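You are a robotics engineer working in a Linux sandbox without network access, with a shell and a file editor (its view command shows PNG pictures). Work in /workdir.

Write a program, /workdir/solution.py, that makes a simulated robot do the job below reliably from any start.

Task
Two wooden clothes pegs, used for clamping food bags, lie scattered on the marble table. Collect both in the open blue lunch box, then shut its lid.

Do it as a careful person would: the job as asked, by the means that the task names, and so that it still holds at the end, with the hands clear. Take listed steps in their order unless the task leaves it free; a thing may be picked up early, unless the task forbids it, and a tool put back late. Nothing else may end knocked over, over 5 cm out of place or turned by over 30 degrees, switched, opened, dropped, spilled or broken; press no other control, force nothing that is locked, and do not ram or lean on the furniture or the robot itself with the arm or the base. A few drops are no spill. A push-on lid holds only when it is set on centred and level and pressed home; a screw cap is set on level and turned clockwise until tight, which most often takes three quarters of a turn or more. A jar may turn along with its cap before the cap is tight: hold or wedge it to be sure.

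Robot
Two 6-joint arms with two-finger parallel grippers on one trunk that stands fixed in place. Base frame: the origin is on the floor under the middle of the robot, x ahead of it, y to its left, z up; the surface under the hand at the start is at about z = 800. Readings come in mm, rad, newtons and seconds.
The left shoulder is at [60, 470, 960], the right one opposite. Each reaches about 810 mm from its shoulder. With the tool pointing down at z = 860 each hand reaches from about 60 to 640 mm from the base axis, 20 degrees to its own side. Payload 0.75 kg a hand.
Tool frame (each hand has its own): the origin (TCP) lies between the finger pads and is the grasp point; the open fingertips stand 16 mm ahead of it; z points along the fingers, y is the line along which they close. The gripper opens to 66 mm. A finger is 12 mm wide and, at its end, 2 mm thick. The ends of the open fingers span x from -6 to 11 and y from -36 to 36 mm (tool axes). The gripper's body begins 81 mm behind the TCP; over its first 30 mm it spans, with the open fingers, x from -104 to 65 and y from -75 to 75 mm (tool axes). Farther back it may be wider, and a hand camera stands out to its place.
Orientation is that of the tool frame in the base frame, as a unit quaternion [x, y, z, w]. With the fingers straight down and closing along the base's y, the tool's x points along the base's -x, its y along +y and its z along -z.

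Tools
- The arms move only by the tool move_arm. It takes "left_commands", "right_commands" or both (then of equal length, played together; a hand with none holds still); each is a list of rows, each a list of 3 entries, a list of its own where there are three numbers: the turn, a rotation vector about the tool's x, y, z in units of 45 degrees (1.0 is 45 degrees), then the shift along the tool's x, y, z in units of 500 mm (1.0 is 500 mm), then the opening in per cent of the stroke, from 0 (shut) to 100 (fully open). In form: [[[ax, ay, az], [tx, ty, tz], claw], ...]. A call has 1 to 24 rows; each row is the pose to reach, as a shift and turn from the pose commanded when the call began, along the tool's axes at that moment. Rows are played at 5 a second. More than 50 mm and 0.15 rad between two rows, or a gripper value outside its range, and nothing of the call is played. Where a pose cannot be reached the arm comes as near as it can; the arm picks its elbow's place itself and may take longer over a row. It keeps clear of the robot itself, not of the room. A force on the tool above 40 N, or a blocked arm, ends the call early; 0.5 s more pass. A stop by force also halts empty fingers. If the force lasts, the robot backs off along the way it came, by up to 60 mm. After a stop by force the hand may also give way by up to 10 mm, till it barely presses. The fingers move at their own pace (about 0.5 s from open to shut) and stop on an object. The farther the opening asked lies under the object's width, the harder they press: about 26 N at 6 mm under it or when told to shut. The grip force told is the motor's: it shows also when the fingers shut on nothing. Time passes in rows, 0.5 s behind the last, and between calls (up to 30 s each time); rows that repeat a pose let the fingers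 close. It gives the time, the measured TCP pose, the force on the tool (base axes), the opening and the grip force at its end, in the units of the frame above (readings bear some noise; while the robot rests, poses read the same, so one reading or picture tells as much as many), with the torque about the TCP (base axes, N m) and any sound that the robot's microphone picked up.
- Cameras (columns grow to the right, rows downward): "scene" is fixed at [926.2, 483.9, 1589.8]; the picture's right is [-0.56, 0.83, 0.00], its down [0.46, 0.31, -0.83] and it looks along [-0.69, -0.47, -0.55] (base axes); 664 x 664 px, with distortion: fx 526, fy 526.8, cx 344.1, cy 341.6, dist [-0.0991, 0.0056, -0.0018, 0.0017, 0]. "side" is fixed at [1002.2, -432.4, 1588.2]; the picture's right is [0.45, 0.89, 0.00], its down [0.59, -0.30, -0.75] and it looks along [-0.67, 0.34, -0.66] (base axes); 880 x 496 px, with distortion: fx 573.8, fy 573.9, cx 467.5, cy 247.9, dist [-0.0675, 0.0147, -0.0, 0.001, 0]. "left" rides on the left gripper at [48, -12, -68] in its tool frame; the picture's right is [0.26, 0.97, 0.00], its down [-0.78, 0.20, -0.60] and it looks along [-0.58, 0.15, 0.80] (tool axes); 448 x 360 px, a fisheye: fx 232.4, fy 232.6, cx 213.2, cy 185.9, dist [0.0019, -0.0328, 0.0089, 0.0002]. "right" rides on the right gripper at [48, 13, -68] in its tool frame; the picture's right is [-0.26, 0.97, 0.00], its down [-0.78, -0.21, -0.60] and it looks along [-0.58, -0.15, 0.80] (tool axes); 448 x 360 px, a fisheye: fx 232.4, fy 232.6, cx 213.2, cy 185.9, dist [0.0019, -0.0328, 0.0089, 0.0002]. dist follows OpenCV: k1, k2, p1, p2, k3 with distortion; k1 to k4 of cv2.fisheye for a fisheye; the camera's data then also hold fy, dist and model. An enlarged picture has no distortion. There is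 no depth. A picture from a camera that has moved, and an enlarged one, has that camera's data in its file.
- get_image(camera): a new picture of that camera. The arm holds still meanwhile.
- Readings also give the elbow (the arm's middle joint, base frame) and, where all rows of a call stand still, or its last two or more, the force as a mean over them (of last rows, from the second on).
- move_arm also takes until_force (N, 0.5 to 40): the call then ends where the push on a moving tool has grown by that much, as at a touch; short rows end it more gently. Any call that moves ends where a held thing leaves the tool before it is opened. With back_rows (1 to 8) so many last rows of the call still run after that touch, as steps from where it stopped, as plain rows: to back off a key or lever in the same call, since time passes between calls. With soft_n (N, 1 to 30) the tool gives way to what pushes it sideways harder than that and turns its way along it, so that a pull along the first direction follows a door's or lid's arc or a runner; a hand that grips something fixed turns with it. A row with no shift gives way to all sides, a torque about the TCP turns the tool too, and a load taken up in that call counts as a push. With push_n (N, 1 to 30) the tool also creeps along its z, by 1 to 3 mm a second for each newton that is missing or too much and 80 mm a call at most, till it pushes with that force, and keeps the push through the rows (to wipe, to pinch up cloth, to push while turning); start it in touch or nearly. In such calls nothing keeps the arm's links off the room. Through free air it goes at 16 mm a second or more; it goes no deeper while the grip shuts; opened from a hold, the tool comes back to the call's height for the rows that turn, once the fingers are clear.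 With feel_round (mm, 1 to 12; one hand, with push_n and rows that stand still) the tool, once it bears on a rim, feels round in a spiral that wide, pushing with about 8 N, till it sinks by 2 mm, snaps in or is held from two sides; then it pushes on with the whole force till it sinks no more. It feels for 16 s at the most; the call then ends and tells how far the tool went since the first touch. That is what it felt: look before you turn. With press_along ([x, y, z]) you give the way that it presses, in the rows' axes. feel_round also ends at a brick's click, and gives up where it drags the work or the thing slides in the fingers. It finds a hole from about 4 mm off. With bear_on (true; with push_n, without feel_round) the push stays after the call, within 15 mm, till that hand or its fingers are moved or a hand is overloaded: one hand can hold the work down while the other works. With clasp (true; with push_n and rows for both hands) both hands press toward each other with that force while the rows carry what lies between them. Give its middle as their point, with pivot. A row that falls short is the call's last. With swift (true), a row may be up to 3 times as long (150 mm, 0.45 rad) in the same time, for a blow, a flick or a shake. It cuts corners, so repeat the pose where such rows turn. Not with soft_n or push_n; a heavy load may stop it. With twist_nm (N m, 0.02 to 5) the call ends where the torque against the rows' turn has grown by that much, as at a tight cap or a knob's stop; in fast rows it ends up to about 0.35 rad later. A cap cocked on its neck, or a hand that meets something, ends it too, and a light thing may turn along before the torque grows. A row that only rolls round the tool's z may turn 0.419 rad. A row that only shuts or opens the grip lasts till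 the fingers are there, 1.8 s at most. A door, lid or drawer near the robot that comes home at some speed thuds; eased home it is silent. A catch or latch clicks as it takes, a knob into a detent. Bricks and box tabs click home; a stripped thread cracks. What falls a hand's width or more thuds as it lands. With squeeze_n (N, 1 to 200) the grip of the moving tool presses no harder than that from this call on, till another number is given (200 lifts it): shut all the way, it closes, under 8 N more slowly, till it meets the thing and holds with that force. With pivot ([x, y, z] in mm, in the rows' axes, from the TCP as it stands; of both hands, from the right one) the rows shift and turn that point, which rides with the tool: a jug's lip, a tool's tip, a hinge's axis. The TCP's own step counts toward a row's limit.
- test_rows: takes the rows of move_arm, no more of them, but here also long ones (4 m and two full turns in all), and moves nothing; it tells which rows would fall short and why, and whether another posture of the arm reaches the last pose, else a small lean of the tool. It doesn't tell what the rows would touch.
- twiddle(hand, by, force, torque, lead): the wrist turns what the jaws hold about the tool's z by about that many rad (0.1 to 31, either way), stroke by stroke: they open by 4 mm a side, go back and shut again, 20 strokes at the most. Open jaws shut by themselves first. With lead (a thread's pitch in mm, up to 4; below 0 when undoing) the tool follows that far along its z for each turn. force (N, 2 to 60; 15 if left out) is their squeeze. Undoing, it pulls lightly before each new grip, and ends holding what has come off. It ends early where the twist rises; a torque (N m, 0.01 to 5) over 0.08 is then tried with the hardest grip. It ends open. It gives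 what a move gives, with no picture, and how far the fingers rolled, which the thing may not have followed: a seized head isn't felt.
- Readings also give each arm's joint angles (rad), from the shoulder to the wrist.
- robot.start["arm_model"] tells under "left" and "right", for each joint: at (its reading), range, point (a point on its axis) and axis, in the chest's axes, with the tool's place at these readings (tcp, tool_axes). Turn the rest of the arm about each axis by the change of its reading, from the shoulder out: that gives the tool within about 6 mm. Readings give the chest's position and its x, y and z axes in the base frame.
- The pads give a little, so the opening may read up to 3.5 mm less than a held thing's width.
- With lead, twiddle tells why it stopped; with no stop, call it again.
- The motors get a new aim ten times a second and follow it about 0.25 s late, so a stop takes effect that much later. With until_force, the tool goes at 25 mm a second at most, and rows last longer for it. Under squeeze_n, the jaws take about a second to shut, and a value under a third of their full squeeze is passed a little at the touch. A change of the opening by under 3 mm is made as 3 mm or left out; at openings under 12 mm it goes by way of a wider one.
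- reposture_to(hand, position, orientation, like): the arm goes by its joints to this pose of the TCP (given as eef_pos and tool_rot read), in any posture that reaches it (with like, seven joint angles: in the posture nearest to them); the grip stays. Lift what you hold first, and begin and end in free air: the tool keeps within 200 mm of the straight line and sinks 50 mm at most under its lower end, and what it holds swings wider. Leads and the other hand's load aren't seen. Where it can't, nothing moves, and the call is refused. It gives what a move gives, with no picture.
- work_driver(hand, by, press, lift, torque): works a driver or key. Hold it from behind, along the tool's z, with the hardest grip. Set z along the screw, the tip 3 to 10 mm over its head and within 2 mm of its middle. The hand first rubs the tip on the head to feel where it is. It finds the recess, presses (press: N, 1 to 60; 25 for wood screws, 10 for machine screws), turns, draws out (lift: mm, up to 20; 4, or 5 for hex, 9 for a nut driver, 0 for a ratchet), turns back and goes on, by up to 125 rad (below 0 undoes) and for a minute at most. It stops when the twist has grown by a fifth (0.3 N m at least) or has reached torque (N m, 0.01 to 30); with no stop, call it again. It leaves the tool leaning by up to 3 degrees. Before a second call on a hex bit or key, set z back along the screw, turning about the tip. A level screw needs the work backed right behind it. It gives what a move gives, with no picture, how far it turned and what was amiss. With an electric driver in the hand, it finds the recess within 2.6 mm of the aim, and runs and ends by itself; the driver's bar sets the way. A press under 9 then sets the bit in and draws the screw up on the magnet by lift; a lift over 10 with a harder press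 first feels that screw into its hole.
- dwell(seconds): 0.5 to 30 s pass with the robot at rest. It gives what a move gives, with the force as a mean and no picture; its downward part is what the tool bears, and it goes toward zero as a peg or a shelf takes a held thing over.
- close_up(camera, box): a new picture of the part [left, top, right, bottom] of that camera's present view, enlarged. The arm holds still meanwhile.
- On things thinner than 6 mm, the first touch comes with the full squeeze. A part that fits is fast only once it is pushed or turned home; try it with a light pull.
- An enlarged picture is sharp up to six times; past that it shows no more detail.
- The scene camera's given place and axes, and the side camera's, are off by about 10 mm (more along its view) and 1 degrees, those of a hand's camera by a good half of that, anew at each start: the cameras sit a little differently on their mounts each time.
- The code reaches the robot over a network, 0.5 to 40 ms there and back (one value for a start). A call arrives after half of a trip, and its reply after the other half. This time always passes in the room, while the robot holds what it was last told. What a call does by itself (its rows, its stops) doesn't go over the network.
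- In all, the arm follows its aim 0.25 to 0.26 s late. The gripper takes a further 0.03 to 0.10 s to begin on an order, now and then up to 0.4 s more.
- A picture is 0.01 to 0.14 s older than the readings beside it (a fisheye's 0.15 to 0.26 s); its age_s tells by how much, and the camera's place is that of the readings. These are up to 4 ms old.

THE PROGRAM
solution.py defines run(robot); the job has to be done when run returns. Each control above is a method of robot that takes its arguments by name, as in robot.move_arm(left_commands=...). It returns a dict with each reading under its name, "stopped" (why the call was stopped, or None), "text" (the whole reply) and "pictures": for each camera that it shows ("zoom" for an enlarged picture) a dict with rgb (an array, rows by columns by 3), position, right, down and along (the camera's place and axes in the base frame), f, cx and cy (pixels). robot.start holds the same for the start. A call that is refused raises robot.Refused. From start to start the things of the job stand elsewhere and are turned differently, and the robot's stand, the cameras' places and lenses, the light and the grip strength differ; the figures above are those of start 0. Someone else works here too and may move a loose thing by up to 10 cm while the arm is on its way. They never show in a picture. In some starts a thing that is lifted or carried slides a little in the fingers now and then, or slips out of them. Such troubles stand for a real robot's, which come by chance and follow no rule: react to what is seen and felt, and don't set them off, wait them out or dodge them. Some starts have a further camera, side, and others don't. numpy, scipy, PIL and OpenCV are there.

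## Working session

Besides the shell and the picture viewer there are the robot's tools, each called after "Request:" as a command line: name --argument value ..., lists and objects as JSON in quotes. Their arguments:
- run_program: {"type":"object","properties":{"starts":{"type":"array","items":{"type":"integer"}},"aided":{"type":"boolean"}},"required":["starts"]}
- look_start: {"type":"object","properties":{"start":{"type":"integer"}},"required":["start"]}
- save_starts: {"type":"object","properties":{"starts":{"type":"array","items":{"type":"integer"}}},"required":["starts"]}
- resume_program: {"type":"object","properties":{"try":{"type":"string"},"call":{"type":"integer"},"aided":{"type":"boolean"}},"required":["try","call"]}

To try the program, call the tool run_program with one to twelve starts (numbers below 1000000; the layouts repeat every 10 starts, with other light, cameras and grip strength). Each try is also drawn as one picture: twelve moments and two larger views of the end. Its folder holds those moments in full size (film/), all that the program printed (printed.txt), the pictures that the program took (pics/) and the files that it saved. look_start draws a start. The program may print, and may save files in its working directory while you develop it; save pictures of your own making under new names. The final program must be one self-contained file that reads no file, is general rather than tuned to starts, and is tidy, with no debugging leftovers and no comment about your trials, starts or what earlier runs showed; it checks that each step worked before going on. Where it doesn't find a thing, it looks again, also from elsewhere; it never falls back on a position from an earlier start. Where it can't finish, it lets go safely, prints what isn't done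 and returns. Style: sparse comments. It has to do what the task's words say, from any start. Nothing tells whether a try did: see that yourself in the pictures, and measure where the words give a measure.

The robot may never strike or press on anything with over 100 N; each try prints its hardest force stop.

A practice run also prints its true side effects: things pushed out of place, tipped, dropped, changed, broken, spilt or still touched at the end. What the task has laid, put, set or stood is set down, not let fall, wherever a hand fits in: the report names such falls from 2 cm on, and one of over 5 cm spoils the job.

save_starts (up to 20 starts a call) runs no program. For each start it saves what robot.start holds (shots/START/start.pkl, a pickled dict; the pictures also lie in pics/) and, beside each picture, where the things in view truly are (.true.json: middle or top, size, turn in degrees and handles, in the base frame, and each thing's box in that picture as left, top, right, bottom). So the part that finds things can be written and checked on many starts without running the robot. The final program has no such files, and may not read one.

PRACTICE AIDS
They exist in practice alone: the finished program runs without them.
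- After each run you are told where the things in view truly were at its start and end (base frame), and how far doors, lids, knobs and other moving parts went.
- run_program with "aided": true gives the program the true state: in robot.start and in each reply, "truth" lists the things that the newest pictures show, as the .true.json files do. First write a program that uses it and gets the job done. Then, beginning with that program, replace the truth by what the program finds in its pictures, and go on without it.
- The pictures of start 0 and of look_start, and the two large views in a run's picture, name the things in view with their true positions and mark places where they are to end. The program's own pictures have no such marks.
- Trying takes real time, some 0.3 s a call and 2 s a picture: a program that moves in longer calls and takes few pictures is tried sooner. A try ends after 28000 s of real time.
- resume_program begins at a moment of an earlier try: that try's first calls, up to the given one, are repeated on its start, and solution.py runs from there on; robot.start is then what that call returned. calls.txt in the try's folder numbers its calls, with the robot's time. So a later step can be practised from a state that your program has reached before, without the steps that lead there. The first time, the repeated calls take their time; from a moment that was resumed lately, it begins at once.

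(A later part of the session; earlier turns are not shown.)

```bash
cd /workdir && ls -la . src runs && cat src/a_geom.py
```

```text
.:
total 168
drwxr-xr-x  8 agent agent  4096 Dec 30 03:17 .
drwxr-xr-x 22 root  root   4096 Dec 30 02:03 ..
-rw-r--r--  1 agent agent  2825 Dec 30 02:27 base0.py
-rw-r--r--  1 agent agent  1648 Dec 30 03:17 dev.py
-rw-r--r--  1 agent agent  1339 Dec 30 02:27 exp.py
-rw-r--r--  1 agent agent  4230 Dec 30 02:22 fitshape.py
-rw-r--r--  1 agent agent   846 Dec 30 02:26 grid.py
-rw-r--r--  1 agent agent  1971 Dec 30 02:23 handerr.py
-rw-r--r--  1 agent agent   650 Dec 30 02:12 mont.py
drwxr-xr-x  2 agent agent  4096 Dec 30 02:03 pics
drwxr-xr-x 15 agent agent  4096 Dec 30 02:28 runs
drwxr-xr-x 62 agent agent  4096 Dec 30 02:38 shots
-rw-r--r--  1 agent agent  4164 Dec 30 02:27 solution.py
drwxr-xr-x  2 agent agent  4096 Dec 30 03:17 src
drwxr-xr-x  3 agent agent  4096 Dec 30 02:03 start0
-rw-r--r--  1 agent agent   730 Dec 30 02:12 summ.py
-rw-r--r--  1 agent agent   778 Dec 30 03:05 t_box.py
-rw-r--r--  1 agent agent  1095 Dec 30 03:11 t_hand.py
-rw-r--r--  1 agent agent  1081 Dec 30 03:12 t_peg.py
-rw-r--r--  1 agent agent  1569 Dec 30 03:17 t_plan.py
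-rw-r--r--  1 agent agent  1000 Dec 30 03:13 t_top.py
-rw-r--r--  1 agent agent   581 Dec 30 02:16 tile.py
-rw-r--r--  1 agent agent 61369 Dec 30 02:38 truth.pkl
drwxr-xr-x  2 agent agent 12288 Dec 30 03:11 v

runs:
total 60
drwxr-xr-x 15 agent agent 4096 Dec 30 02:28 .
drwxr-xr-x  8 agent agent 4096 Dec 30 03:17 ..
drwxr-xr-x  4 agent agent 4096 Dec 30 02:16 002_start1
drwxr-xr-x  4 agent agent 4096 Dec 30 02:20 003_start0
drwxr-xr-x  4 agent agent 4096 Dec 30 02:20 003_start1
drwxr-xr-x  4 agent agent 4096 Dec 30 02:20 003_start2
drwxr-xr-x  4 agent agent 4096 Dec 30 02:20 003_start3
drwxr-xr-x  4 agent agent 4096 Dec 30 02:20 003_start4
drwxr-xr-x  4 agent agent 4096 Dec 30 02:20 003_start5
drwxr-xr-x  4 agent agent 4096 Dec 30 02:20 003_start6
drwxr-xr-x  4 agent agent 4096 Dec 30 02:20 003_start7
drwxr-xr-x  4 agent agent 4096 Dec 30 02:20 003_start8
drwxr-xr-x  4 agent agent 4096 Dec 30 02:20 003_start9
drwxr-xr-x  4 agent agent 4096 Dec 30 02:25 004_start6
drwxr-xr-x  4 agent agent 4096 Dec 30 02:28 005_start6

src:
total 56
drwxr-xr-x 2 agent agent  4096 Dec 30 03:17 .
drwxr-xr-x 8 agent agent  4096 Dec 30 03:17 ..
-rw-r--r-- 1 agent agent  9437 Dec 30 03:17 a_geom.py
-rw-r--r-- 1 agent agent  7308 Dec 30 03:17 b_box.py
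-rw-r--r-- 1 agent agent  3394 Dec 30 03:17 c_peg.py
-rw-r--r-- 1 agent agent 11581 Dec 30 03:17 d_arm.py
-rw-r--r-- 1 agent agent  9931 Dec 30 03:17 e_plan.py
"""Put two clothes pegs into the blue lunch box and shut its lid. Millimetres, radians, base frame."""
from dataclasses import dataclass, field, replace

import cv2
import numpy as np
from scipy.optimize import least_squares
from scipy.spatial.transform import Rotation

TABLE = 800.0
UP = np.array([0.0, 0.0, 1.0])

PEG_LENGTH, PEG_WIDTH, PEG_HEIGHT = 72.0, 12.0, 10.0

BOX_HALF, BOX_CORNER, BOX_HEIGHT, BOX_FLOOR = (105.0, 69.0), 23.0, 43.0, 3.0
HINGE = np.array([0.0, 71.3, 44.0])
LID_MIDDLE, LID_DEPTH, LID_OPEN = 72.0, 33.0, np.radians(105)


class Stuck(Exception):
    """A step can't be done."""


# ---------------------------------------------------------------- geometry

def rot(v):
    return Rotation.from_rotvec(v).as_matrix()


def rotvec(R):
    return Rotation.from_matrix(R).as_rotvec()


def unit(v):
    return v / (np.linalg.norm(v, axis=-1, keepdims=True) + 1e-12)


def heading(a):
    return np.stack([np.cos(a), np.sin(a), np.zeros_like(a)], -1)


def wrap(a, period=2 * np.pi):
    return (a + period / 2) % period - period / 2


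def grid(*axes):
    return [g.ravel() for g in np.meshgrid(*axes, indexing="ij")]


def rounded_rect(x, y, half, r):
    """Signed distance to a rectangle with round corners."""
    a, b = np.abs(x) - half[0] + r, np.abs(y) - half[1] + r
    return np.hypot(np.maximum(a, 0), np.maximum(b, 0)) + np.minimum(np.maximum(a, b), 0) - r


def extruded(a, b):
    return np.hypot(np.maximum(a, 0), np.maximum(b, 0)) + np.minimum(np.maximum(a, b), 0)


def ring(a, b, r, z, shift=0.0):
    t = np.linspace(0, np.pi / 2, 5)
    q = np.stack([a - r + r * np.cos(t), b - r + r * np.sin(t)], 1)
    q = np.vstack([q * s for s in ([1, 1], [-1, 1], [-1, -1], [1, -1])])
    return np.c_[q[:, 0], q[:, 1] + shift, np.full(len(q), z)]


BODY_SHAPE = np.vstack([ring(*BOX_HALF, BOX_CORNER, BOX_HEIGHT), ring(99, 61.5, 22, 2)])
LID_SHAPE = np.vstack([ring(105, 68.5, 23, 1.5, LID_MIDDLE), ring(104, 67.5, 23, 25.5, LID_MIDDLE),
                       ring(93.5, 57.5, 21, LID_DEPTH, LID_MIDDLE)])


@dataclass
class Box:
    """Box axes: along the hinge, toward the hinge, up. Lid axes: along the hinge, away from it, outward."""
    x: float
    y: float
    yaw: float
    lid: float = LID_OPEN

    @property
    def centre(self):
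        return np.array([self.x, self.y, TABLE])

    @property
    def axes(self):
        c, s = np.cos(self.yaw), np.sin(self.yaw)
        return np.array([[c, s, 0], [-s, c, 0], [0, 0, 1]])

    @property
    def lid_axes(self):
        c, s = np.cos(self.lid), np.sin(self.lid)
        return np.array([[1, 0, 0], [0, -c, s], [0, s, c]]) @ self.axes

    def at(self, local):
        return self.centre + np.asarray(local, float) @ self.axes

    def on_lid(self, local):
        return self.at(HINGE) + np.asarray(local, float) @ self.lid_axes

    def local(self, points):
        return (points - self.centre) @ self.axes.T

    def lid_local(self, points):
        return (points - self.at(HINGE)) @ self.lid_axes.T

    def body_gap(self, points):
        q = self.local(points)
        wall = np.abs(rounded_rect(q[..., 0], q[..., 1], BOX_HALF, BOX_CORNER) + 2) - 5
        return extruded(wall, q[..., 2] - BOX_HEIGHT)

    def lid_gap(self, points):
        q = self.lid_local(points)
        outline = rounded_rect(q[..., 0], q[..., 1] - LID_MIDDLE - 1, (105, 71), BOX_CORNER)
        return extruded(outline, np.abs(q[..., 2] - LID_DEPTH / 2) - LID_DEPTH / 2)

    def shift_from(self, other):
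        corners = [[a * BOX_HALF[0], b * BOX_HALF[1], 0] for a in (-1, 1) for b in (-1, 1)]
        return np.linalg.norm(self.at(corners) - other.at(corners), axis=1).max()


# ---------------------------------------------------------------- cameras

@dataclass
class View:
    """A picture. Its camera's true place is the given one, shifted and turned about the pivot by the error."""
    camera: str
    picture: dict
    pivot: np.ndarray
    error: np.ndarray = field(default_factory=lambda: np.zeros(6))
    robot_parts: tuple = ()

    def __post_init__(self):
        self.rgb = self.picture["rgb"]
        self.on_hand = self.camera in ("left", "right")
        self.given_axes = np.array([self.picture[k] for k in ("right", "down", "along")], float)
        self.focal = np.array([self.picture["f"], self.picture.get("fy", self.picture["f"])])
        self.middle = np.array([self.picture["cx"], self.picture["cy"]])
        self.fisheye = self.picture.get("model") == "fisheye"
        self.dist = np.array(self.picture.get("dist", np.zeros(5)), float)

    def pose(self, error=None):
        error = self.error if error is None else error
        turn = rot(error[3:])
        return self.pivot + error[:3] + turn @ (self.picture["position"] - self.pivot), self.given_axes @ turn.T

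    def fisheye_gain(self, t):
        k = self.dist
        return 1 + k[0] * t ** 2 + k[1] * t ** 4 + k[2] * t ** 6 + k[3] * t ** 8

    def project(self, points):
        """Pixels of the points; those out of the lens's field land far outside the picture."""
        eye, axes = self.pose()
        x, y, z = np.moveaxis((np.asarray(points, float) - eye) @ axes.T, -1, 0)
        r = np.hypot(x, y) + 1e-9
        t = np.arctan2(r, z)
        if self.fisheye:
            s = t * self.fisheye_gain(t) / r
            x, y, seen = x * s, y * s, t < 1.08
        else:
            k, seen = self.dist, t < (1.0 if self.dist.any() else 1.3)
            x, y = x / np.maximum(z, 1), y / np.maximum(z, 1)
            r2 = x * x + y * y
            s = 1 + k[0] * r2 + k[1] * r2 ** 2 + k[4] * r2 ** 3
            x, y = (x * s + 2 * k[2] * x * y + k[3] * (r2 + 2 * x * x),
                    y * s + k[2] * (r2 + 2 * y * y) + 2 * k[3] * x * y)
        return np.where(seen[..., None], np.stack([x, y], -1) * self.focal + self.middle, -1e3)

    def inside(self, pixels, margin=0):
        size = np.array(self.rgb.shape[1::-1])
        return ((pixels >= margin) & (pixels <= size - 1 - margin)).all(-1)

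    def rays(self, pixels):
        """Unit rays in the camera's own axes."""
        q = (np.asarray(pixels, float).reshape(-1, 2) - self.middle) / self.focal
        if self.fisheye:
            t = r = np.linalg.norm(q, axis=1) + 1e-9
            for _ in range(8):
                t = r / self.fisheye_gain(np.minimum(t, 1.3))
            return np.c_[q * (np.sin(t) / r)[:, None], np.cos(t)]
        if len(q):
            q = cv2.undistortPoints(q[:, None], np.eye(3), self.dist)[:, 0]
        return unit(np.c_[q, np.ones(len(q))])

    def robot_mask(self):
        mask = np.zeros(self.rgb.shape[:2], np.uint8)
        as_given = replace(self, error=np.zeros(6)) if self.on_hand else self
        for corners in self.robot_parts:
            pixels = as_given.project(corners)
            pixels = pixels[pixels[:, 0] > -999]
            if len(pixels) > 2:
                cv2.fillConvexPoly(mask, cv2.convexHull(pixels.astype(np.int32)), 1)
        return cv2.distanceTransform(1 - mask, cv2.DIST_L2, 3) < (0.05 if self.on_hand else 0.02) * self.focal[0]

    def on_plane(self, pixels, z):
        eye, axes = self.pose()
        d = self.rays(pixels) @ axes
        return eye + d * ((z - eye[2]) / np.minimum(d[:, 2:], -1e-3))


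def sample(image, pixels):
    pixels = pixels.astype(np.float32)
    return cv2.remap(image, pixels[..., 0], pixels[..., 1], cv2.INTER_LINEAR, borderMode=cv2.BORDER_REPLICATE)


def disc(radius):
    size = 2 * int(round(radius)) + 1
    return cv2.getStructuringElement(cv2.MORPH_ELLIPSE, (size, size))


def grown(mask, radius):
    return cv2.dilate(mask.astype(np.uint8), disc(radius)) > 0


def table_tint(view):
    """The marble's colour, which tells the picture's colour cast."""
    x, y = grid(np.arange(330, 700, 12), np.arange(-520, 520, 12))
    pixels = view.project(np.c_[x, y, np.full(len(x), TABLE)])
    pixels = pixels[view.inside(pixels)].astype(int)
    colours = view.rgb[pixels[:, 1], pixels[:, 0]].astype(float)
    high, low = colours.max(1, initial=0), colours.min(1, initial=255)
    colours = colours[(high > 90) & (high < 250) & (low > 0.68 * high)]
    if len(colours) < 30:
        return np.ones(3)
    return np.median(colours / colours.mean(1, keepdims=True), 0)


def balanced(view, blur=0.7):
    return cv2.GaussianBlur((view.rgb / table_tint(view)).astype(np.float32), (0, 0), blur)


# ---------------------------------------------------------------- the hand's shape (tool axes)

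TIP = 16.0
STROKE = 66.0


def finger_points(width, depths):
    """The corners and mid-sides of both fingers at these depths behind their tips."""
    side, depth, across, outward = grid([-1, 1], depths, [-1, 0, 1], [0, 1])
    x = 2 + across * np.minimum(6 + 0.37 * depth, 28)
    y = side * (width / 2 + outward * np.minimum(2 + 0.45 * depth, 24))
    return np.c_[x, y, TIP - depth]


def block(xs, ys, zs):
    spans = [np.linspace(a, b, int(np.ceil((b - a) / 26)) + 1) for a, b in (xs, ys, zs)]
    points = np.stack(grid(*spans), 1)
    on_face = (points == [xs[0], ys[0], zs[0]]) | (points == [xs[1], ys[1], zs[1]])
    return points[on_face.sum(1) >= 2]


HAND_BODY = np.vstack([block((-28, 28), (-75, 75), (-100, -75)), block((-110, -36), (-23, 23), (-135, -84)),
                       block((36, 65), (-25, 25), (-90, -62)), block((-36, 36), (-32, 32), (-225, -115))])


def hand_points(width):
    return np.vstack([finger_points(width, [0, 12, 25, 40, 56, 75]), HAND_BODY])
```

```bash
cd /workdir && cat src/b_box.py src/c_peg.py
```

```text
# ---------------------------------------------------------------- finding the box

class Outline:
    """The blue region of a view and rays through its border. Where the border is dark or vague it may hide more box."""

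    def __init__(self, view):
        self.view = view
        image = balanced(view)
        r, g, b = np.moveaxis(image, -1, 0)
        blue = ((b - r) / (b + r + 12) > 0.17) & ((b - g) / (b + g + 12) > 0.09)
        blue = cv2.morphologyEx(blue.astype(np.uint8), cv2.MORPH_OPEN, disc(1))
        self.mask = self.box_patches(blue)
        self.hidden = view.robot_mask()
        self.clear = (image.max(2) > 95) & ~grown(blue, 2) & ((b - r) / (b + r + 12) < 0.08) & ~self.hidden
        self.points, self.firm = self.border(image)
        self.rays = view.rays(self.points)

    def box_patches(self, blue):
        count, labels, stats, centres = cv2.connectedComponentsWithStats(blue)
        places = self.view.on_plane(centres, TABLE + 60)
        areas = stats[:, cv2.CC_STAT_AREA] * (np.arange(count) > 0)
        areas = areas * ((np.abs(places[:, 0] - 480) < 520) & (np.abs(places[:, 1]) < 900))
        near = np.linalg.norm(places - places[areas.argmax()], axis=1) < 300
        return np.isin(labels, np.flatnonzero(near & (areas > max(150, 0.04 * areas.max()))))

    def border(self, image):
        contours, _ = cv2.findContours(self.mask.astype(np.uint8), cv2.RETR_EXTERNAL, cv2.CHAIN_APPROX_NONE)
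        if not contours:
            return np.zeros((0, 2)), np.zeros(0, bool)
        points = np.vstack(contours)[:, 0].astype(float)
        points = points[::max(1, len(points) // 220)]
        soft = cv2.GaussianBlur(self.mask.astype(np.float32), (0, 0), 2.5)
        outward = -unit(np.stack([sample(g, points[None])[0] for g in np.gradient(soft)[::-1]], 1))
        steps = np.arange(-6, 6.1, 0.5)
        lines = sample(image, points[:, None] + steps[:, None] * outward[:, None])
        inner, outer = lines[:, 2:6].mean(1), lines[:, -5:-1].mean(1)
        contrast = outer - inner
        share = np.einsum("nsk,nk->ns", lines - inner[:, None], contrast) / (np.sum(contrast ** 2, 1)[:, None] + 1)
        offset = steps[-5] + 0.25 - 0.5 * np.clip(share[:, 5:-4], 0, 1).sum(1)
        chroma = lines[..., 2] - lines[..., 0]
        firm = (chroma[:, 2:6].mean(1) - chroma[:, -5:-1].mean(1) > 10) & (np.linalg.norm(contrast, axis=1) > 28)
        firm &= outer[:, 2] - outer[:, 0] < 0.13 * (outer[:, 2] + outer[:, 0])
        firm &= (outer.mean(1) > 85) & self.view.inside(points, 7) & (self.view.rays(points)[:, 2] > 0.5)
        firm &= ~self.hidden[points[:, 1].astype(int), points[:, 0].astype(int)]
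        return points + np.where(firm, offset, 0)[:, None] * outward, firm


def silhouette_angle(box, eye, rays):
    """Angle by which each ray passes outside the box and its lid; below 0 where it hits them."""
    angles = []
    for shape, place, local in ((BODY_SHAPE, box.at, box.local), (LID_SHAPE, box.on_lid, box.lid_local)):
        corners = place(shape) - eye
        axis = unit(place(np.clip(local(eye), shape.min(0), shape.max(0))) - eye)
        side = unit(np.cross(axis, [0.6, 0.8, 0.01]))
        flat = corners @ np.array([side, np.cross(axis, side)]).T / np.maximum(corners @ axis, 1e-3)[:, None]
        hull = corners[cv2.convexHull((flat * 1e3).astype(np.float32), returnPoints=False)[:, 0]]
        angles.append((rays @ unit(np.cross(np.roll(hull, -1, 0), hull)).T).max(1))
    return np.minimum(*angles)


def outline_misfit(box, outline, error):
    """In pixels."""
    eye, axes = outline.view.pose(error)
    misfit = silhouette_angle(box, eye, outline.rays @ axes) * outline.view.focal[0]
    return np.where(outline.firm, misfit, np.maximum(misfit, 0))


def overlap(box, outlines):
    """Mean share of agreement between the model's silhouette and the blue regions."""
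    shares = []
    for outline in outlines:
        height, width = outline.mask.shape
        u, v = grid(np.arange(2, width, 5), np.arange(2, height, 5))
        known = outline.mask[v, u] | outline.clear[v, u]
        u, v = u[known], v[known]
        eye, axes = outline.view.pose()
        hit = silhouette_angle(box, eye, outline.view.rays(np.c_[u, v]) @ axes) < 0
        shares.append(np.sum(hit & outline.mask[v, u]) / max(1, np.sum(hit | outline.mask[v, u])))
    return float(np.mean(shares))


def fit_box(box, outlines, priors, lid_spread=0.02, softness=(12, 4, 1.2), steps=25):
    """Fit box, lid and the cameras' errors together. priors: each camera's expected error and its spread."""
    cameras = sorted({o.view.camera for o in outlines})
    mean = np.concatenate([[box.x, box.y, box.yaw, box.lid]] + [priors[c][0] for c in cameras])
    spread = np.concatenate([[200, 200, 2, lid_spread]] + [priors[c][1] for c in cameras])
    scale = np.minimum(spread, np.tile([10, 10, 10, 0.03, 0.03, 0.03], len(cameras) + 1)[2:]) 
    scale[:4] = 10, 10, 0.05, min(lid_spread, 0.05)
    slots = [slice(4 + 6 * cameras.index(o.view.camera), 10 + 6 * cameras.index(o.view.camera)) for o in outlines]

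    def misfit(z, k, soft):
        x = mean + z * scale
        m = outline_misfit(Box(*x[:4]), outlines[k], x[slots[k]])
        return 0.4 * np.sign(m) * soft * np.sqrt(np.log1p((m / soft) ** 2))

    def residuals(z, soft):
        return np.concatenate([misfit(z, k, soft) for k in range(len(outlines))] + [z * scale / spread])

    def jacobian(z, soft):
        blocks = []
        for k in range(len(outlines)):
            base = misfit(z, k, soft)
            block = np.zeros((len(base), len(z)))
            for j in [0, 1, 2, 3, *range(slots[k].start, slots[k].stop)]:
                block[:, j] = (misfit(z + 0.01 * np.eye(len(z))[j], k, soft) - base) / 0.01
            blocks.append(block)
        return np.vstack(blocks + [np.diag(scale / spread)])

    z = np.zeros(len(mean))
    for soft in softness:
        result = least_squares(residuals, z, jacobian, args=(soft,), max_nfev=steps, ftol=1e-3)
        z = result.x
    x = mean + z * scale
    errors = {o.view.camera: x[s] for o, s in zip(outlines, slots)}
    return Box(*x[:4]), errors, result.cost


def search_box(outlines, priors, lids=(LID_OPEN,), lid_spread=0.02):
    """Fit from many turns of the box and keep the fit that covers the blue best."""
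    guide = max(outlines, key=lambda o: (not o.view.on_hand, o.firm.sum()))
    v, u = np.nonzero(guide.mask)
    tried = []
    for lid in lids:
        for yaw in np.arange(0, 2 * np.pi, np.pi / 8):
            middle = Box(0, 0, yaw, lid)
            middle = (middle.at(BODY_SHAPE).mean(0) + middle.on_lid(LID_SHAPE).mean(0)) / 2
            x, y, _ = guide.view.on_plane([u.mean(), v.mean()], middle[2])[0] - middle
            box, errors, cost = fit_box(Box(x, y, yaw, lid), outlines, priors, lid_spread, (15,), 6)
            tried.append((cost, box))
    results = []
    for _, start in sorted(tried, key=lambda t: t[0])[:4]:
        box, errors, _ = fit_box(start, outlines, priors, lid_spread)
        results.append((judged(box, outlines, errors), box, errors))
    _, box, errors = max(results, key=lambda r: r[0])
    return box, errors


def judged(box, outlines, errors):
    for outline in outlines:
        outline.view.error = errors[outline.view.camera]
    return overlap(box, outlines)


# ---------------------------------------------------------------- finding pegs

@dataclass
class Peg:
    """One sighting. likeness runs from 0 to 1; whole: all of it is in sight and as long as a peg."""
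    position: np.ndarray
    yaw: float
    length: float
    likeness: float
    whole: bool


def top_view(view, image, window, cell, z):
    """The picture laid on the plane at height z, and where it shows that plane. Rows run along x."""
    x, y = np.meshgrid(np.arange(*window[0], cell), np.arange(*window[1], cell), indexing="ij")
    pixels = view.project(np.stack([x, y, np.full_like(x, z)], -1))
    hidden = sample(view.robot_mask().astype(np.float32), pixels) > 0.5
    return sample(image, pixels), view.inside(pixels, 2), hidden


def bell(value, middle, spread):
    return float(np.exp(-0.5 * ((value - middle) / spread) ** 2))


def find_pegs(view, window=((170.0, 800.0), (-760.0, 760.0)), cell=1.5, floor=TABLE):
    """Wood-coloured bars of a peg's size that lie by themselves."""
    image, seen, hidden = top_view(view, balanced(view, 0.5), window, cell, floor + 0.7 * PEG_HEIGHT)
    r, g, b = np.moveaxis(image, -1, 0)
    warmth = cv2.GaussianBlur((r - b) / (r + b + 25), (0, 0), 1 / cell) * seen
    warm = (warmth > 0.095) & (r - b > 9) & (r > g)
    warm = cv2.morphologyEx(warm.astype(np.uint8), cv2.MORPH_CLOSE, disc(3.5 / cell))
    count, labels, stats, _ = cv2.connectedComponentsWithStats(warm)
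    eye = view.pose()[0]
    origin = np.array([window[0][0], window[1][0]])
    pegs = []
    for k in range(1, count):
        left, top, width, height, area = stats[k]
        if area * cell ** 2 < 150 or max(width, height) * cell > 150:
            continue
        pad = int(26 / cell)
        crop = np.s_[max(top - pad, 0):top + height + pad, max(left - pad, 0):left + width + pad]
        patch = labels[crop] == k
        peak = np.percentile(warmth[crop][patch], 85)
        core = patch & (warmth[crop] > 0.4 * peak)
        points = origin + cell * (np.argwhere(core) + [crop[0].start, crop[1].start])
        axes = np.linalg.eigh(np.cov(points.T))[1][:, ::-1]
        low, high = np.percentile(points @ axes, [0.5, 99.5], axis=0)
        position = np.r_[axes @ (low + high) / 2, floor + PEG_HEIGHT / 2]
        distance = np.linalg.norm(position - eye)
        smear = np.abs((position - eye)[:2] @ axes) / (eye[2] - floor)
        length, breadth = high - low + cell - 0.6 * PEG_HEIGHT * smear
        away = cv2.distanceTransform((~patch).astype(np.uint8), cv2.DIST_L2, 3) * cell
        around = (away > 5) & (away < 22)
        clutter = np.mean(warmth[crop][around] > 0.6 * peak)
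        cut = np.mean((~seen[crop] | hidden[crop] & (image[crop].max(2) < 110))[(away > 0) & (away < 7)])
        red, green, blue = image[crop][core].mean(0)
        spread = 5 + distance / (40 if view.on_hand else 250)
        fit = bell(length, PEG_LENGTH, spread)
        likeness = max(fit, 0.3 * (25 < length < PEG_LENGTH)) * bell(max(breadth, 18), 18, 7)
        likeness *= bell(clutter, 0, 0.22) * bell(max((green - blue) / (red - blue), 0.66), 0.66, 0.09)
        likeness *= min(1, peak / 0.2) * min(1, breadth / 8) * (1 if cut < 0.04 else 0.4)
        if likeness > 0.05:
            pegs.append(Peg(position, np.arctan2(axes[1, 0], axes[0, 0]), length, likeness, fit > 0.2 and cut < 0.04))
    return sorted(pegs, key=lambda peg: -peg.likeness)
```

```bash
cd /workdir && cat src/d_arm.py src/e_plan.py
```

```text
# ---------------------------------------------------------------- arms

UPPER_ARM, FOREARM, WRIST = 305.9, 300.0, 199.7
SAFE_REACH = 590.0
FINGERS_DOWN = np.diag([-1.0, 1.0, -1.0])


def tool_axes(yaw, tilt=0.0, toward=0.0):
    """Fingers down and turned by yaw, then tilted so that they point toward that heading."""
    yaw, tilt, toward = np.broadcast_arrays(*(np.asarray(a, float) for a in (yaw, tilt, toward)))
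    return rot(heading(toward - np.pi / 2) * tilt[..., None]) @ rot(UP * yaw[..., None]) @ FINGERS_DOWN


def between(R0, R1, shares):
    return R0 @ rot(np.outer(shares, rotvec(R0.T @ R1)))


class Slipped(Exception):
    """The peg has left the fingers."""


class Arm:
    """One arm. Poses are the hand's true ones: the readings, corrected by the error that its camera shows.

    Postures are: waist, upper arm and forearm from the vertical, forearm roll, wrist bend, tool roll.
    """

    def __init__(self, robot, side, sounds):
        self.robot, self.side, self.sounds = robot, side, sounds
        self.sign = 1 if side == "left" else -1
        self.shoulder = np.array([60.0, 470.0 * self.sign, 960.0])
        self.error = np.zeros(6)
        self.held = None
        self.read(robot.start)
        self.aim = self.reading
        self.claw = min(100.0, 100 * self.width / STROKE)

    def read(self, reply):
        self.reading = (np.array(reply[f"{self.side}_eef_pos"], float),
                        Rotation.from_quat(reply[f"{self.side}_tool_rot"]).as_matrix())
        self.width = reply[f"{self.side}_width"]
        self.force = np.array(reply[f"{self.side}_force"], float)
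        self.sounds += [line for line in reply["text"].splitlines() if line.startswith("heard")]

    def to_read(self, position, R):
        return position - self.error[:3], rot(self.error[3:]).T @ R

    def to_true(self, position, R):
        return position + self.error[:3], rot(self.error[3:]) @ R

    @property
    def position(self):
        return self.to_true(*self.reading)[0]

    @property
    def R(self):
        return self.to_true(*self.reading)[1]

    def posture(self, position, R):
        """Postures for these poses, and how many mm each has to spare; below 0 where it can't be taken."""
        position, R = self.to_read(position, R)
        d = position - WRIST * R[..., 2] - self.shoulder
        radius, span = np.hypot(d[..., 0], d[..., 1]), np.linalg.norm(d, axis=-1)
        waist, lean = np.arctan2(d[..., 1], d[..., 0]), np.arctan2(radius, d[..., 2])
        upper = lean - np.arccos(np.clip((UPPER_ARM ** 2 + span ** 2 - FOREARM ** 2) / (2 * UPPER_ARM * span), -1, 1))
        fore = lean + np.arccos(np.clip((FOREARM ** 2 + span ** 2 - UPPER_ARM ** 2) / (2 * FOREARM * span), -1, 1))
        M = np.swapaxes(rot(UP * waist[..., None]) @ rot(np.multiply.outer(fore, [0, 1, 0])), -1, -2) @ R
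        twist, bend = np.arctan2(M[..., 1, 2], M[..., 0, 2]), np.arccos(np.clip(M[..., 2, 2], -1, 1))
        roll = np.arctan2(M[..., 2, 1], -M[..., 2, 0])
        angles = np.min([bend - 0.3, 2.12 - bend, 2.0 - np.abs(twist), 2.9 - np.abs(roll), 1.33 - upper], axis=0)
        spare = np.min([SAFE_REACH - span, radius - 130, 200 * angles], axis=0)
        return np.stack([waist, upper, fore, twist, bend, roll], -1), spare

    def links(self, q):
        """Elbow and wrist."""
        out = heading(q[..., 0])
        elbow = self.shoulder + UPPER_ARM * (np.sin(q[..., 1:2]) * out + np.cos(q[..., 1:2]) * UP)
        return elbow, elbow + FOREARM * (np.sin(q[..., 2:3]) * out + np.cos(q[..., 2:3]) * UP)

    def pose_at(self, q):
        R = Rotation.from_euler("ZY", q[..., [0, 2]]).as_matrix() @ Rotation.from_euler("ZYZ", q[..., 3:]).as_matrix()
        return self.to_true(self.links(q)[1] + WRIST * R[..., 2], R)

    def within_reach(self, position, R):
        """The position, drawn in toward the shoulder as far as the arm's length demands."""
        d = position - WRIST * R[:, 2] - self.shoulder
        radius = np.hypot(d[0], d[1])
        allowed = np.sqrt(max((SAFE_REACH - 15) ** 2 - d[2] ** 2, 150 ** 2))
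        return position - max(0, radius - allowed) * d * [1, 1, 0] / radius

    def parts(self, own_camera):
        """Convex point sets that cover what the arm may hide from a camera."""
        position, R = self.reading if own_camera else (self.position, self.R)
        parts = np.split(position + finger_points(self.width, np.arange(0, 90, 5)) @ R.T, 2)
        if not own_camera:
            elbow, wrist = self.links(self.posture(position, R)[0])
            ball = 34 * np.vstack([np.eye(3), -np.eye(3)])
            parts += [position + HAND_BODY @ R.T]
            parts += [(np.linspace(a, b, 8)[:, None] + ball).reshape(-1, 3)
                      for a, b in ((self.shoulder, elbow), (elbow, wrist))]
        return parts

    def gap(self, box, position, R, width, floor=TABLE - 1e3, held=None):
        """Least distance of hand, forearm and held peg from box and lid, and of the hand from a floor."""
        shape = hand_points(width) if held is None else np.vstack([hand_points(width), held])
        points = position[..., None, :] + shape @ np.swapaxes(R, -1, -2)
        gaps = np.minimum(np.minimum(box.lid_gap(points), box.body_gap(points)), points[..., 2] - floor).min(-1)
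        elbow, wrist = self.links(self.posture(position, R)[0])
        forearm = wrist[..., None, :] + np.linspace(0, 1, 8)[:, None] * (elbow - wrist)[..., None, :]
        return np.minimum(gaps, box.lid_gap(forearm).min(-1) - 32)

    def play(self, positions, axes, **options):
        """Command these poses (as read), one a row. Tells why it stopped, if it did."""
        for first in range(0, len(positions), 24):
            p0, R0 = self.aim
            path, turns = positions[first:first + 24], axes[first:first + 24]
            rows = [[(rotvec(R0.T @ R) / (np.pi / 4)).tolist(), (R0.T @ (p - p0) / 500).tolist(), float(self.claw)]
                    for p, R in zip(path, turns)]
            reply = self.robot.move_arm(**{f"{self.side}_commands": rows}, **options)
            self.read(reply)
            self.aim = path[-1], turns[-1]
            if reply["stopped"] or "short" in reply["text"] or np.linalg.norm(path[-1] - self.reading[0]) > 60:
                self.aim = self.reading
            if self.held is not None and self.width < 4:
                self.held = None
                raise Slipped
            if reply["stopped"]:
                return reply["stopped"]
        return None

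    def follow(self, positions, axes, speed, **options):
        """Run through closely spaced poses (as read), starting and ending gently."""
        positions, axes = np.vstack([self.aim[0], positions]), np.concatenate([[self.aim[1]], axes])
        turns = np.linalg.norm(rotvec(np.swapaxes(axes[:-1], 1, 2) @ axes[1:]), axis=1)
        steps = np.maximum(np.linalg.norm(np.diff(positions, axis=0), axis=1) / (speed / 5), turns / 0.13)
        done = np.r_[0, np.cumsum(steps + 1e-6)]
        marks = np.cumsum([0.4] + [1] * int(np.ceil(done[-1] - 0.8)) + [0.4])
        index = np.interp(marks / marks[-1] * done[-1], done, np.arange(len(done)))
        low = np.minimum(index.astype(int), len(done) - 2)
        share = index - low
        path = positions[low] + share[:, None] * (positions[low + 1] - positions[low])
        return self.play(path, [between(axes[i], axes[i + 1], [s])[0] for i, s in zip(low, share)], **options)

    def move_to(self, position, R, speed=120.0):
        position, R = self.to_read(position, R)
        return self.follow([position], [R], speed)

    def close_in(self, position, R, speed=70.0, **options):
        """Move by what is missing to that pose, so that the soft joints' lag drops out."""
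        turn = rot(self.error[3:])
        goal = turn.T @ R @ self.R.T @ turn @ self.aim[1]
        return self.follow([self.aim[0] + position - self.position], [goal], speed, **options)

    def settle(self, position, R, tolerance=3.0):
        for _ in range(3):
            if np.linalg.norm(position - self.position) < tolerance or self.close_in(position, R):
                break

    def touch_down(self, position, R, overshoot=30.0):
        """Sink till something bears the hand. Tells how far over the given position that was."""
        for _ in range(3):
            before = self.position[2]
            if not self.close_in(position - overshoot * UP, R, 22.0, until_force=11):
                break
            if self.position[2] - position[2] < 7 or before - self.position[2] < 2:
                break
        return self.position[2] - position[2]

    def grip(self, width):
        self.claw = 100 * width / STROKE
        self.play([self.aim[0]] * 3, [self.aim[1]] * 3)

    def route(self, box, position, R, width, low):
        """Postures that lead to the pose clear of the box. low: keep near the table and over it where that works."""
        here, turn = self.position, self.R
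        first, last = self.posture(here, turn)[0], self.posture(position, R)[0]

        def lifted(p, axes, z):
            return self.posture(self.within_reach(np.r_[p[:2], max(p[2], z)], axes), axes)[0]

        options = [[first, last]]
        for z in TABLE + np.array([100, 160, 245, 290]):
            start, end = lifted(here, turn, z), lifted(position, R, z)
            options += [[first, start, last], [first, end, last], [first, start, end, last]]
            for share, dx, dy in zip(*grid([0.3, 0.7], [-120, -50, 0], [-110, 0, 110])):
                middle, axes = self.pose_at(start + share * (end - start))
                options.append([first, lifted(middle + [dx, dy, 0], axes, z), last])
        ends = self.gap(box, np.array([here, position]), np.array([turn, R]), width, TABLE + 35, self.held)
        best = None
        for stops in options:
            q = np.vstack([np.linspace(a, b, 14)[1:] for a, b in zip(stops, stops[1:])])
            path, axes = self.pose_at(q)
            done = np.cumsum(np.linalg.norm(np.diff(np.vstack([here, path]), axis=0), axis=1))
            cost = done[-1] + 30 * len(stops) + 20 * max(0, -8 - self.posture(path, axes)[1][2:].min())
            if low:
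                cost += 2 * path[:, 2].max() + 8 * max(0, min(here[0], position[0]) - path[:, 0].min())
            if best is not None and cost >= best[0]:
                continue
            gaps = self.gap(box, path, axes, width, TABLE + 35, self.held)
            wanted = np.minimum(32, np.minimum(ends[0] + 0.25 * done, ends[1] + 0.25 * (done[-1] - done)))
            lack = max(0, np.max(wanted - gaps) - 3)
            if best is None or cost + 80 * lack < best[0]:
                best = cost + 80 * lack, stops, lack
        if best[2] > 22:
            raise Stuck("no clear way for the arm")
        return best[1]

    def travel(self, box, position, R, low=False):
        width = max(self.width, STROKE * self.claw / 100)
        stops = self.route(box, position, R, width, low)
        for a, b in zip(stops, stops[1:]):
            if np.abs(b - a).max() > 0.01:
                stopped = self.follow(*self.to_read(*self.pose_at(np.linspace(a, b, 20)[1:])), 150.0 if low else 200.0)
                if stopped:
                    raise Stuck(f"the {self.side} arm was stopped on its way")

    def rest_pose(self):
        out = self.sign * 0.3
        return self.shoulder + 250 * heading(out) + 150 * UP, tool_axes(out)

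    def bearing(self, point):
        return np.arctan2(*(point - self.shoulder)[1::-1])

    def distance(self, point):
        return np.linalg.norm((point - self.shoulder)[:2])


# ---------------------------------------------------------------- choosing poses

RISE = 80.0


@dataclass
class Plan:
    """A pose at which the hand works, and the way out of it per mm of height."""
    arm: Arm
    position: np.ndarray
    R: np.ndarray
    out: np.ndarray
    cost: float

    def above(self, height):
        return self.position + height * self.out


def shortfall(value, wanted):
    return np.maximum(0, 1 - value / wanted) ** 2


def leanings(tilts, count):
    tilt, toward = grid(np.radians(tilts), np.arange(count) * 2 * np.pi / count)
    return np.r_[0, tilt], np.r_[0, toward]


def cheapest(arm, box, positions, axes, costs, width, held=None, least_gap=6.0, batch=500):
    """The best of these poses that the arm can reach, and leave by a straight line, clear of the box."""
    q, spare = arm.posture(positions, axes)
    costs = costs + 2 * shortfall(spare, 30) + 0.12 * q[:, 5] ** 2
    order = np.flatnonzero(spare > 0)
    order = order[np.argsort(costs[order])]
    best = None
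    for first in range(0, min(len(order), 12 * batch), batch):
        k = order[first:first + batch]
        if best is not None and costs[k[0]] > best.cost:
            break
        first_gaps = arm.gap(box, positions[k], axes[k], width, held=held)
        k, first_gaps = k[first_gaps > least_gap], first_gaps[first_gaps > least_gap]
        if not len(k):
            continue
        for out in (np.tile(UP, (len(k), 1)), axes[k, :, 2] / axes[k, 2, 2:]):
            gaps = first_gaps
            for height in (0.5 * RISE, RISE):
                gaps = np.minimum(gaps, arm.gap(box, positions[k] + height * out, axes[k], width, held=held))
            spare_above = arm.posture(positions[k] + RISE * out, axes[k])[1]
            total = costs[k] + 14 * shortfall(gaps, 34) + shortfall(spare_above, 30)
            total[(gaps < least_gap) | (spare_above < 0)] = np.inf
            i = total.argmin()
            if total[i] < (np.inf if best is None else best.cost):
                best = Plan(arm, positions[k[i]], axes[k[i]], out[i], total[i])
    return best


def plan_grasp(arm, box, peg, width):
    tilt, toward = leanings([7, 14, 22, 30, 38, 46], 16)
    lean, flip, skew, along = grid(np.arange(len(tilt)), [0, np.pi], np.radians([0, -18, 18]), [0, -16, 16])
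    axes = tool_axes(peg.yaw + flip + skew, tilt[lean], toward[lean])
    roll, pitch = np.abs(axes[:, 2, 1]), np.abs(axes[:, 2, 0])
    tips = peg.position * [1, 1, 0] + along[:, None] * heading(peg.yaw)
    tips[:, 2] = peg.position[2] - PEG_HEIGHT / 2 + 1 + 6 * pitch + 12 * roll
    positions = tips - axes @ [2, 0, TIP]
    # other things stand farther back on the table, so the hand's body should rather lean toward the robot
    costs = 30 * roll ** 2 + 7 * pitch ** 2 + 16 * skew ** 2 + (along / 16) ** 2 * 1.5 - 2.5 * axes[:, 0, 2]
    body = positions[:, None, 2] + axes[:, 2] @ HAND_BODY.T
    keep = (roll < 0.53) & (body.min(1) > TABLE + 22)
    costs += 6 * shortfall(body.min(1) - TABLE, 85)
    return cheapest(arm, box, positions[keep], axes[keep], costs[keep], width, least_gap=3.0)


def peg_in_hand(position, R, peg):
    """Points along the peg, in tool axes."""
    return (peg.position + np.outer(np.linspace(-0.5, 0.5, 5), PEG_LENGTH * heading(peg.yaw)) - position) @ R


def plan_setting(arm, box, held, spots, spot_costs, room, floor):
    """Where and how to lay the held peg down. room tells for points of the peg how far they are from trouble."""
    tilt, toward = leanings([8, 16, 24, 32, 40], 12)
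    lean, yaw = grid(np.arange(len(tilt)), box.yaw + np.arange(24) * np.pi / 12)
    axes = tool_axes(yaw, tilt[lean], toward[lean])
    peg = (held - held.mean(0)) @ np.swapaxes(axes, 1, 2)
    tips = (finger_points(PEG_WIDTH, [0]) - held.mean(0)) @ np.swapaxes(axes, 1, 2)
    fall = np.maximum(-peg[..., 2].min(1), -tips[..., 2].min(1) - PEG_HEIGHT / 2)
    turn_costs = 3 * tilt[lean] ** 2 + (fall / 8) ** 2 + 6 * axes[:, 2, 1] ** 2
    a, s = grid(np.flatnonzero(fall < 15), np.arange(len(spots)))
    margins = room(spots[s, None] + peg[a]).min(1)
    a, s, margins = a[margins > 12], s[margins > 12], margins[margins > 12]
    middles = spots[s] * [1, 1, 0] + np.outer(floor + PEG_HEIGHT / 2 + fall[a], UP)
    costs = turn_costs[a] + spot_costs[s] + 10 * shortfall(margins, 38)
    return cheapest(arm, box, middles - axes[a] @ held.mean(0), axes[a], costs, 28, held)


def plan_in_box(arm, box, held, others):
    u, v = grid(np.arange(-66, 67, 22), [-34, -22, -10, 2, 16])
    spots = box.at(np.c_[u, v, np.zeros(len(u))])

    def room(points):
        q = box.local(points)
        margin = -rounded_rect(q[..., 0], q[..., 1], (99, 62), 20)
        for other in others:
            d = (points - other.position) @ rot(UP * other.yaw)
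            margin = np.minimum(margin, 4 + rounded_rect(d[..., 0], d[..., 1], (PEG_LENGTH / 2, PEG_WIDTH / 2), 1))
        return margin

    # the first peg goes toward an end of the box, which leaves room for the second
    costs = np.zeros(len(u)) if others else 0.6 * shortfall(np.abs(u), 44)
    return plan_setting(arm, box, held, spots, costs, room, TABLE + BOX_FLOOR)


def plan_hand_over(arm, box, held, peg):
    """A place on the table between the peg and the box, from which the other arm can take it."""
    x, y = grid(np.linspace(peg.position[0], box.x, 3), np.arange(-220, 221, 40))
    spots = np.c_[x, y, np.full(len(x), TABLE)]
    far = np.linalg.norm(spots[:, :2] - arm.shoulder[:2] * [1, -1], axis=1)

    def room(points):
        q = box.local(points)
        return rounded_rect(q[..., 0], q[..., 1] - 30, (105, 100), BOX_CORNER) - 30

    return plan_setting(arm, box, held, spots, (np.maximum(far - 540, 0) / 40) ** 2, room, TABLE)


def plan_press(arm, box, reach_out):
    tilt, toward = leanings([8, 16, 24, 32, 40], 12)
    lean, yaw, u = grid(np.arange(len(tilt)), np.arange(8) * np.pi / 4, [0, -25, 25, -50, 50])
    axes = tool_axes(yaw, tilt[lean], toward[lean])
    tips = replace(box, lid=0.0).on_lid(np.c_[u, np.full(len(u), reach_out), np.full(len(u), LID_DEPTH)])
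    positions = tips - axes @ [2, 0, TIP]
    keep = arm.posture(positions - 35 * UP, axes)[1] > 0
    costs = 14 * tilt[lean] ** 2 + (u / 50) ** 2
    out_of_the_way = replace(box, x=box.x + 1e3)
    return cheapest(arm, out_of_the_way, positions[keep], axes[keep], costs[keep], 0)


@dataclass
class Stroke:
    """The hand comes in from entry to start behind the lid, then carries the lid along the arc."""
    arm: Arm
    R: np.ndarray
    entry: np.ndarray
    start: np.ndarray
    arc: np.ndarray
    cost: float


SHUT_FINGERS = np.unique(finger_points(0, np.arange(0, 76, 5)), axis=0) - [2, 0, TIP]


def standoff(box, axes, u, out):
    """How far off the hinge's plane the fingertips are when the shut fingers first touch the lid from behind."""
    points = SHUT_FINGERS @ np.swapaxes(box.lid_axes @ axes, -1, -2)
    edge = rounded_rect(points[..., 0] + u[..., None], points[..., 1] + out[..., None] - LID_MIDDLE, BOX_HALF, BOX_CORNER)
    face = LID_DEPTH - 7.5 * np.clip(1 + edge / 11, 0, 1) ** 2 - 6 * np.maximum(edge, 0)
    return (face - points[..., 2]).max(-1)


def plan_stroke(arm, box):
    """The box is light: it slides unless the fingers meet the lid's face or side edge and push the way it swings."""
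    tilt, toward = leanings([15, 30, 42, 54, 66], 20)
    lean, yaw, u, out = grid(np.arange(len(tilt)), np.arange(12) * np.pi / 6, [0, -40, 40, -72, 72], [78.0, 96.0, 112.0])
    axes, angles = tool_axes(yaw, tilt[lean], toward[lean]), np.linspace(box.lid, max(box.lid - 0.95, 0.12), 8)

    def pose(k, lid, off=0.0, scoop=0.0):
        turned = replace(box, lid=lid)
        depth = standoff(turned, axes[k], u[k], out[k] + scoop) + off
        return turned.on_lid(np.stack([u[k], out[k] + scoop, depth], -1)) - axes[k] @ [2, 0, TIP]

    roughly = box.on_lid(np.c_[u, out, np.full(len(u), LID_DEPTH + 25)]) - TIP * axes[:, :, 2]
    k = np.flatnonzero((arm.posture(roughly, axes)[1] > 0) & (np.abs(u) + out < 175))
    if not len(k):
        return None
    near = [standoff(box, axes[k], u[k] + du, out[k] + do) for du, do in ((0, -16), (0, 0), (0, 12), (-12, 0), (12, 0))]
    slope = np.arctan(np.maximum((near[0] - near[1]) / 16, (near[1] - near[2]) / 12))
    sideways = np.arctan(np.abs(near[4] - near[3]) / 24)
    start = pose(k, box.lid, 26)
    entry = start - 75 * axes[k, :, 2]
    lowest = (start[:, None, 2] + axes[k, 2] @ HAND_BODY.T).min(1) - TABLE
    q, spare = arm.posture(start, axes[k])
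    for other in (entry, pose(k, angles[3]), pose(k, angles[-1]), pose(k, angles[-1]) + 50 * UP):
        spare = np.minimum(spare, arm.posture(other, axes[k])[1])
    costs = 22 * np.maximum(slope, 0) ** 2 + 2.5 * sideways ** 2 + 0.8 * (u[k] / 72) ** 2 + ((112 - out[k]) / 34) ** 2
    costs += 40 * shortfall(lowest, 150) + 2 * shortfall(spare, 30) + 0.12 * q[:, 5] ** 2 + 0.6 * q[:, 3] ** 2
    order = np.flatnonzero((spare > 0) & (lowest > 60))
    order = order[np.argsort(costs[order])][:1500]
    if not len(order):
        return None
    k, start, entry, costs = k[order], start[order], entry[order], costs[order]
    gaps = np.min([arm.gap(box, p, axes[k], 0) for p in (start, (start + entry) / 2, entry)], axis=0)
    body_gaps = np.min([replace(box, lid=lid).lid_gap(pose(k, lid)[:, None] + HAND_BODY @ np.swapaxes(axes[k], 1, 2)).min(1)
                        for lid in angles[[0, 3, 7]]], axis=0)
    costs = costs + 20 * shortfall(gaps, 20) + 12 * shortfall(body_gaps, 25)
    i = costs.argmin()
    if gaps[i] < 6:
        return None
    scoops = np.interp(box.lid - angles, [0, 0.4, 0.95], [0, 8, 0])
    arc = np.array([pose(k[i:i + 1], lid, 0, scoop)[0] for lid, scoop in zip(angles, scoops)])
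    return Stroke(arm, axes[k[i]], entry[i], start[i], arc, costs[i])


def best_of(plans):
    return min((plan for plan in plans if plan is not None), key=lambda plan: plan.cost, default=None)
```

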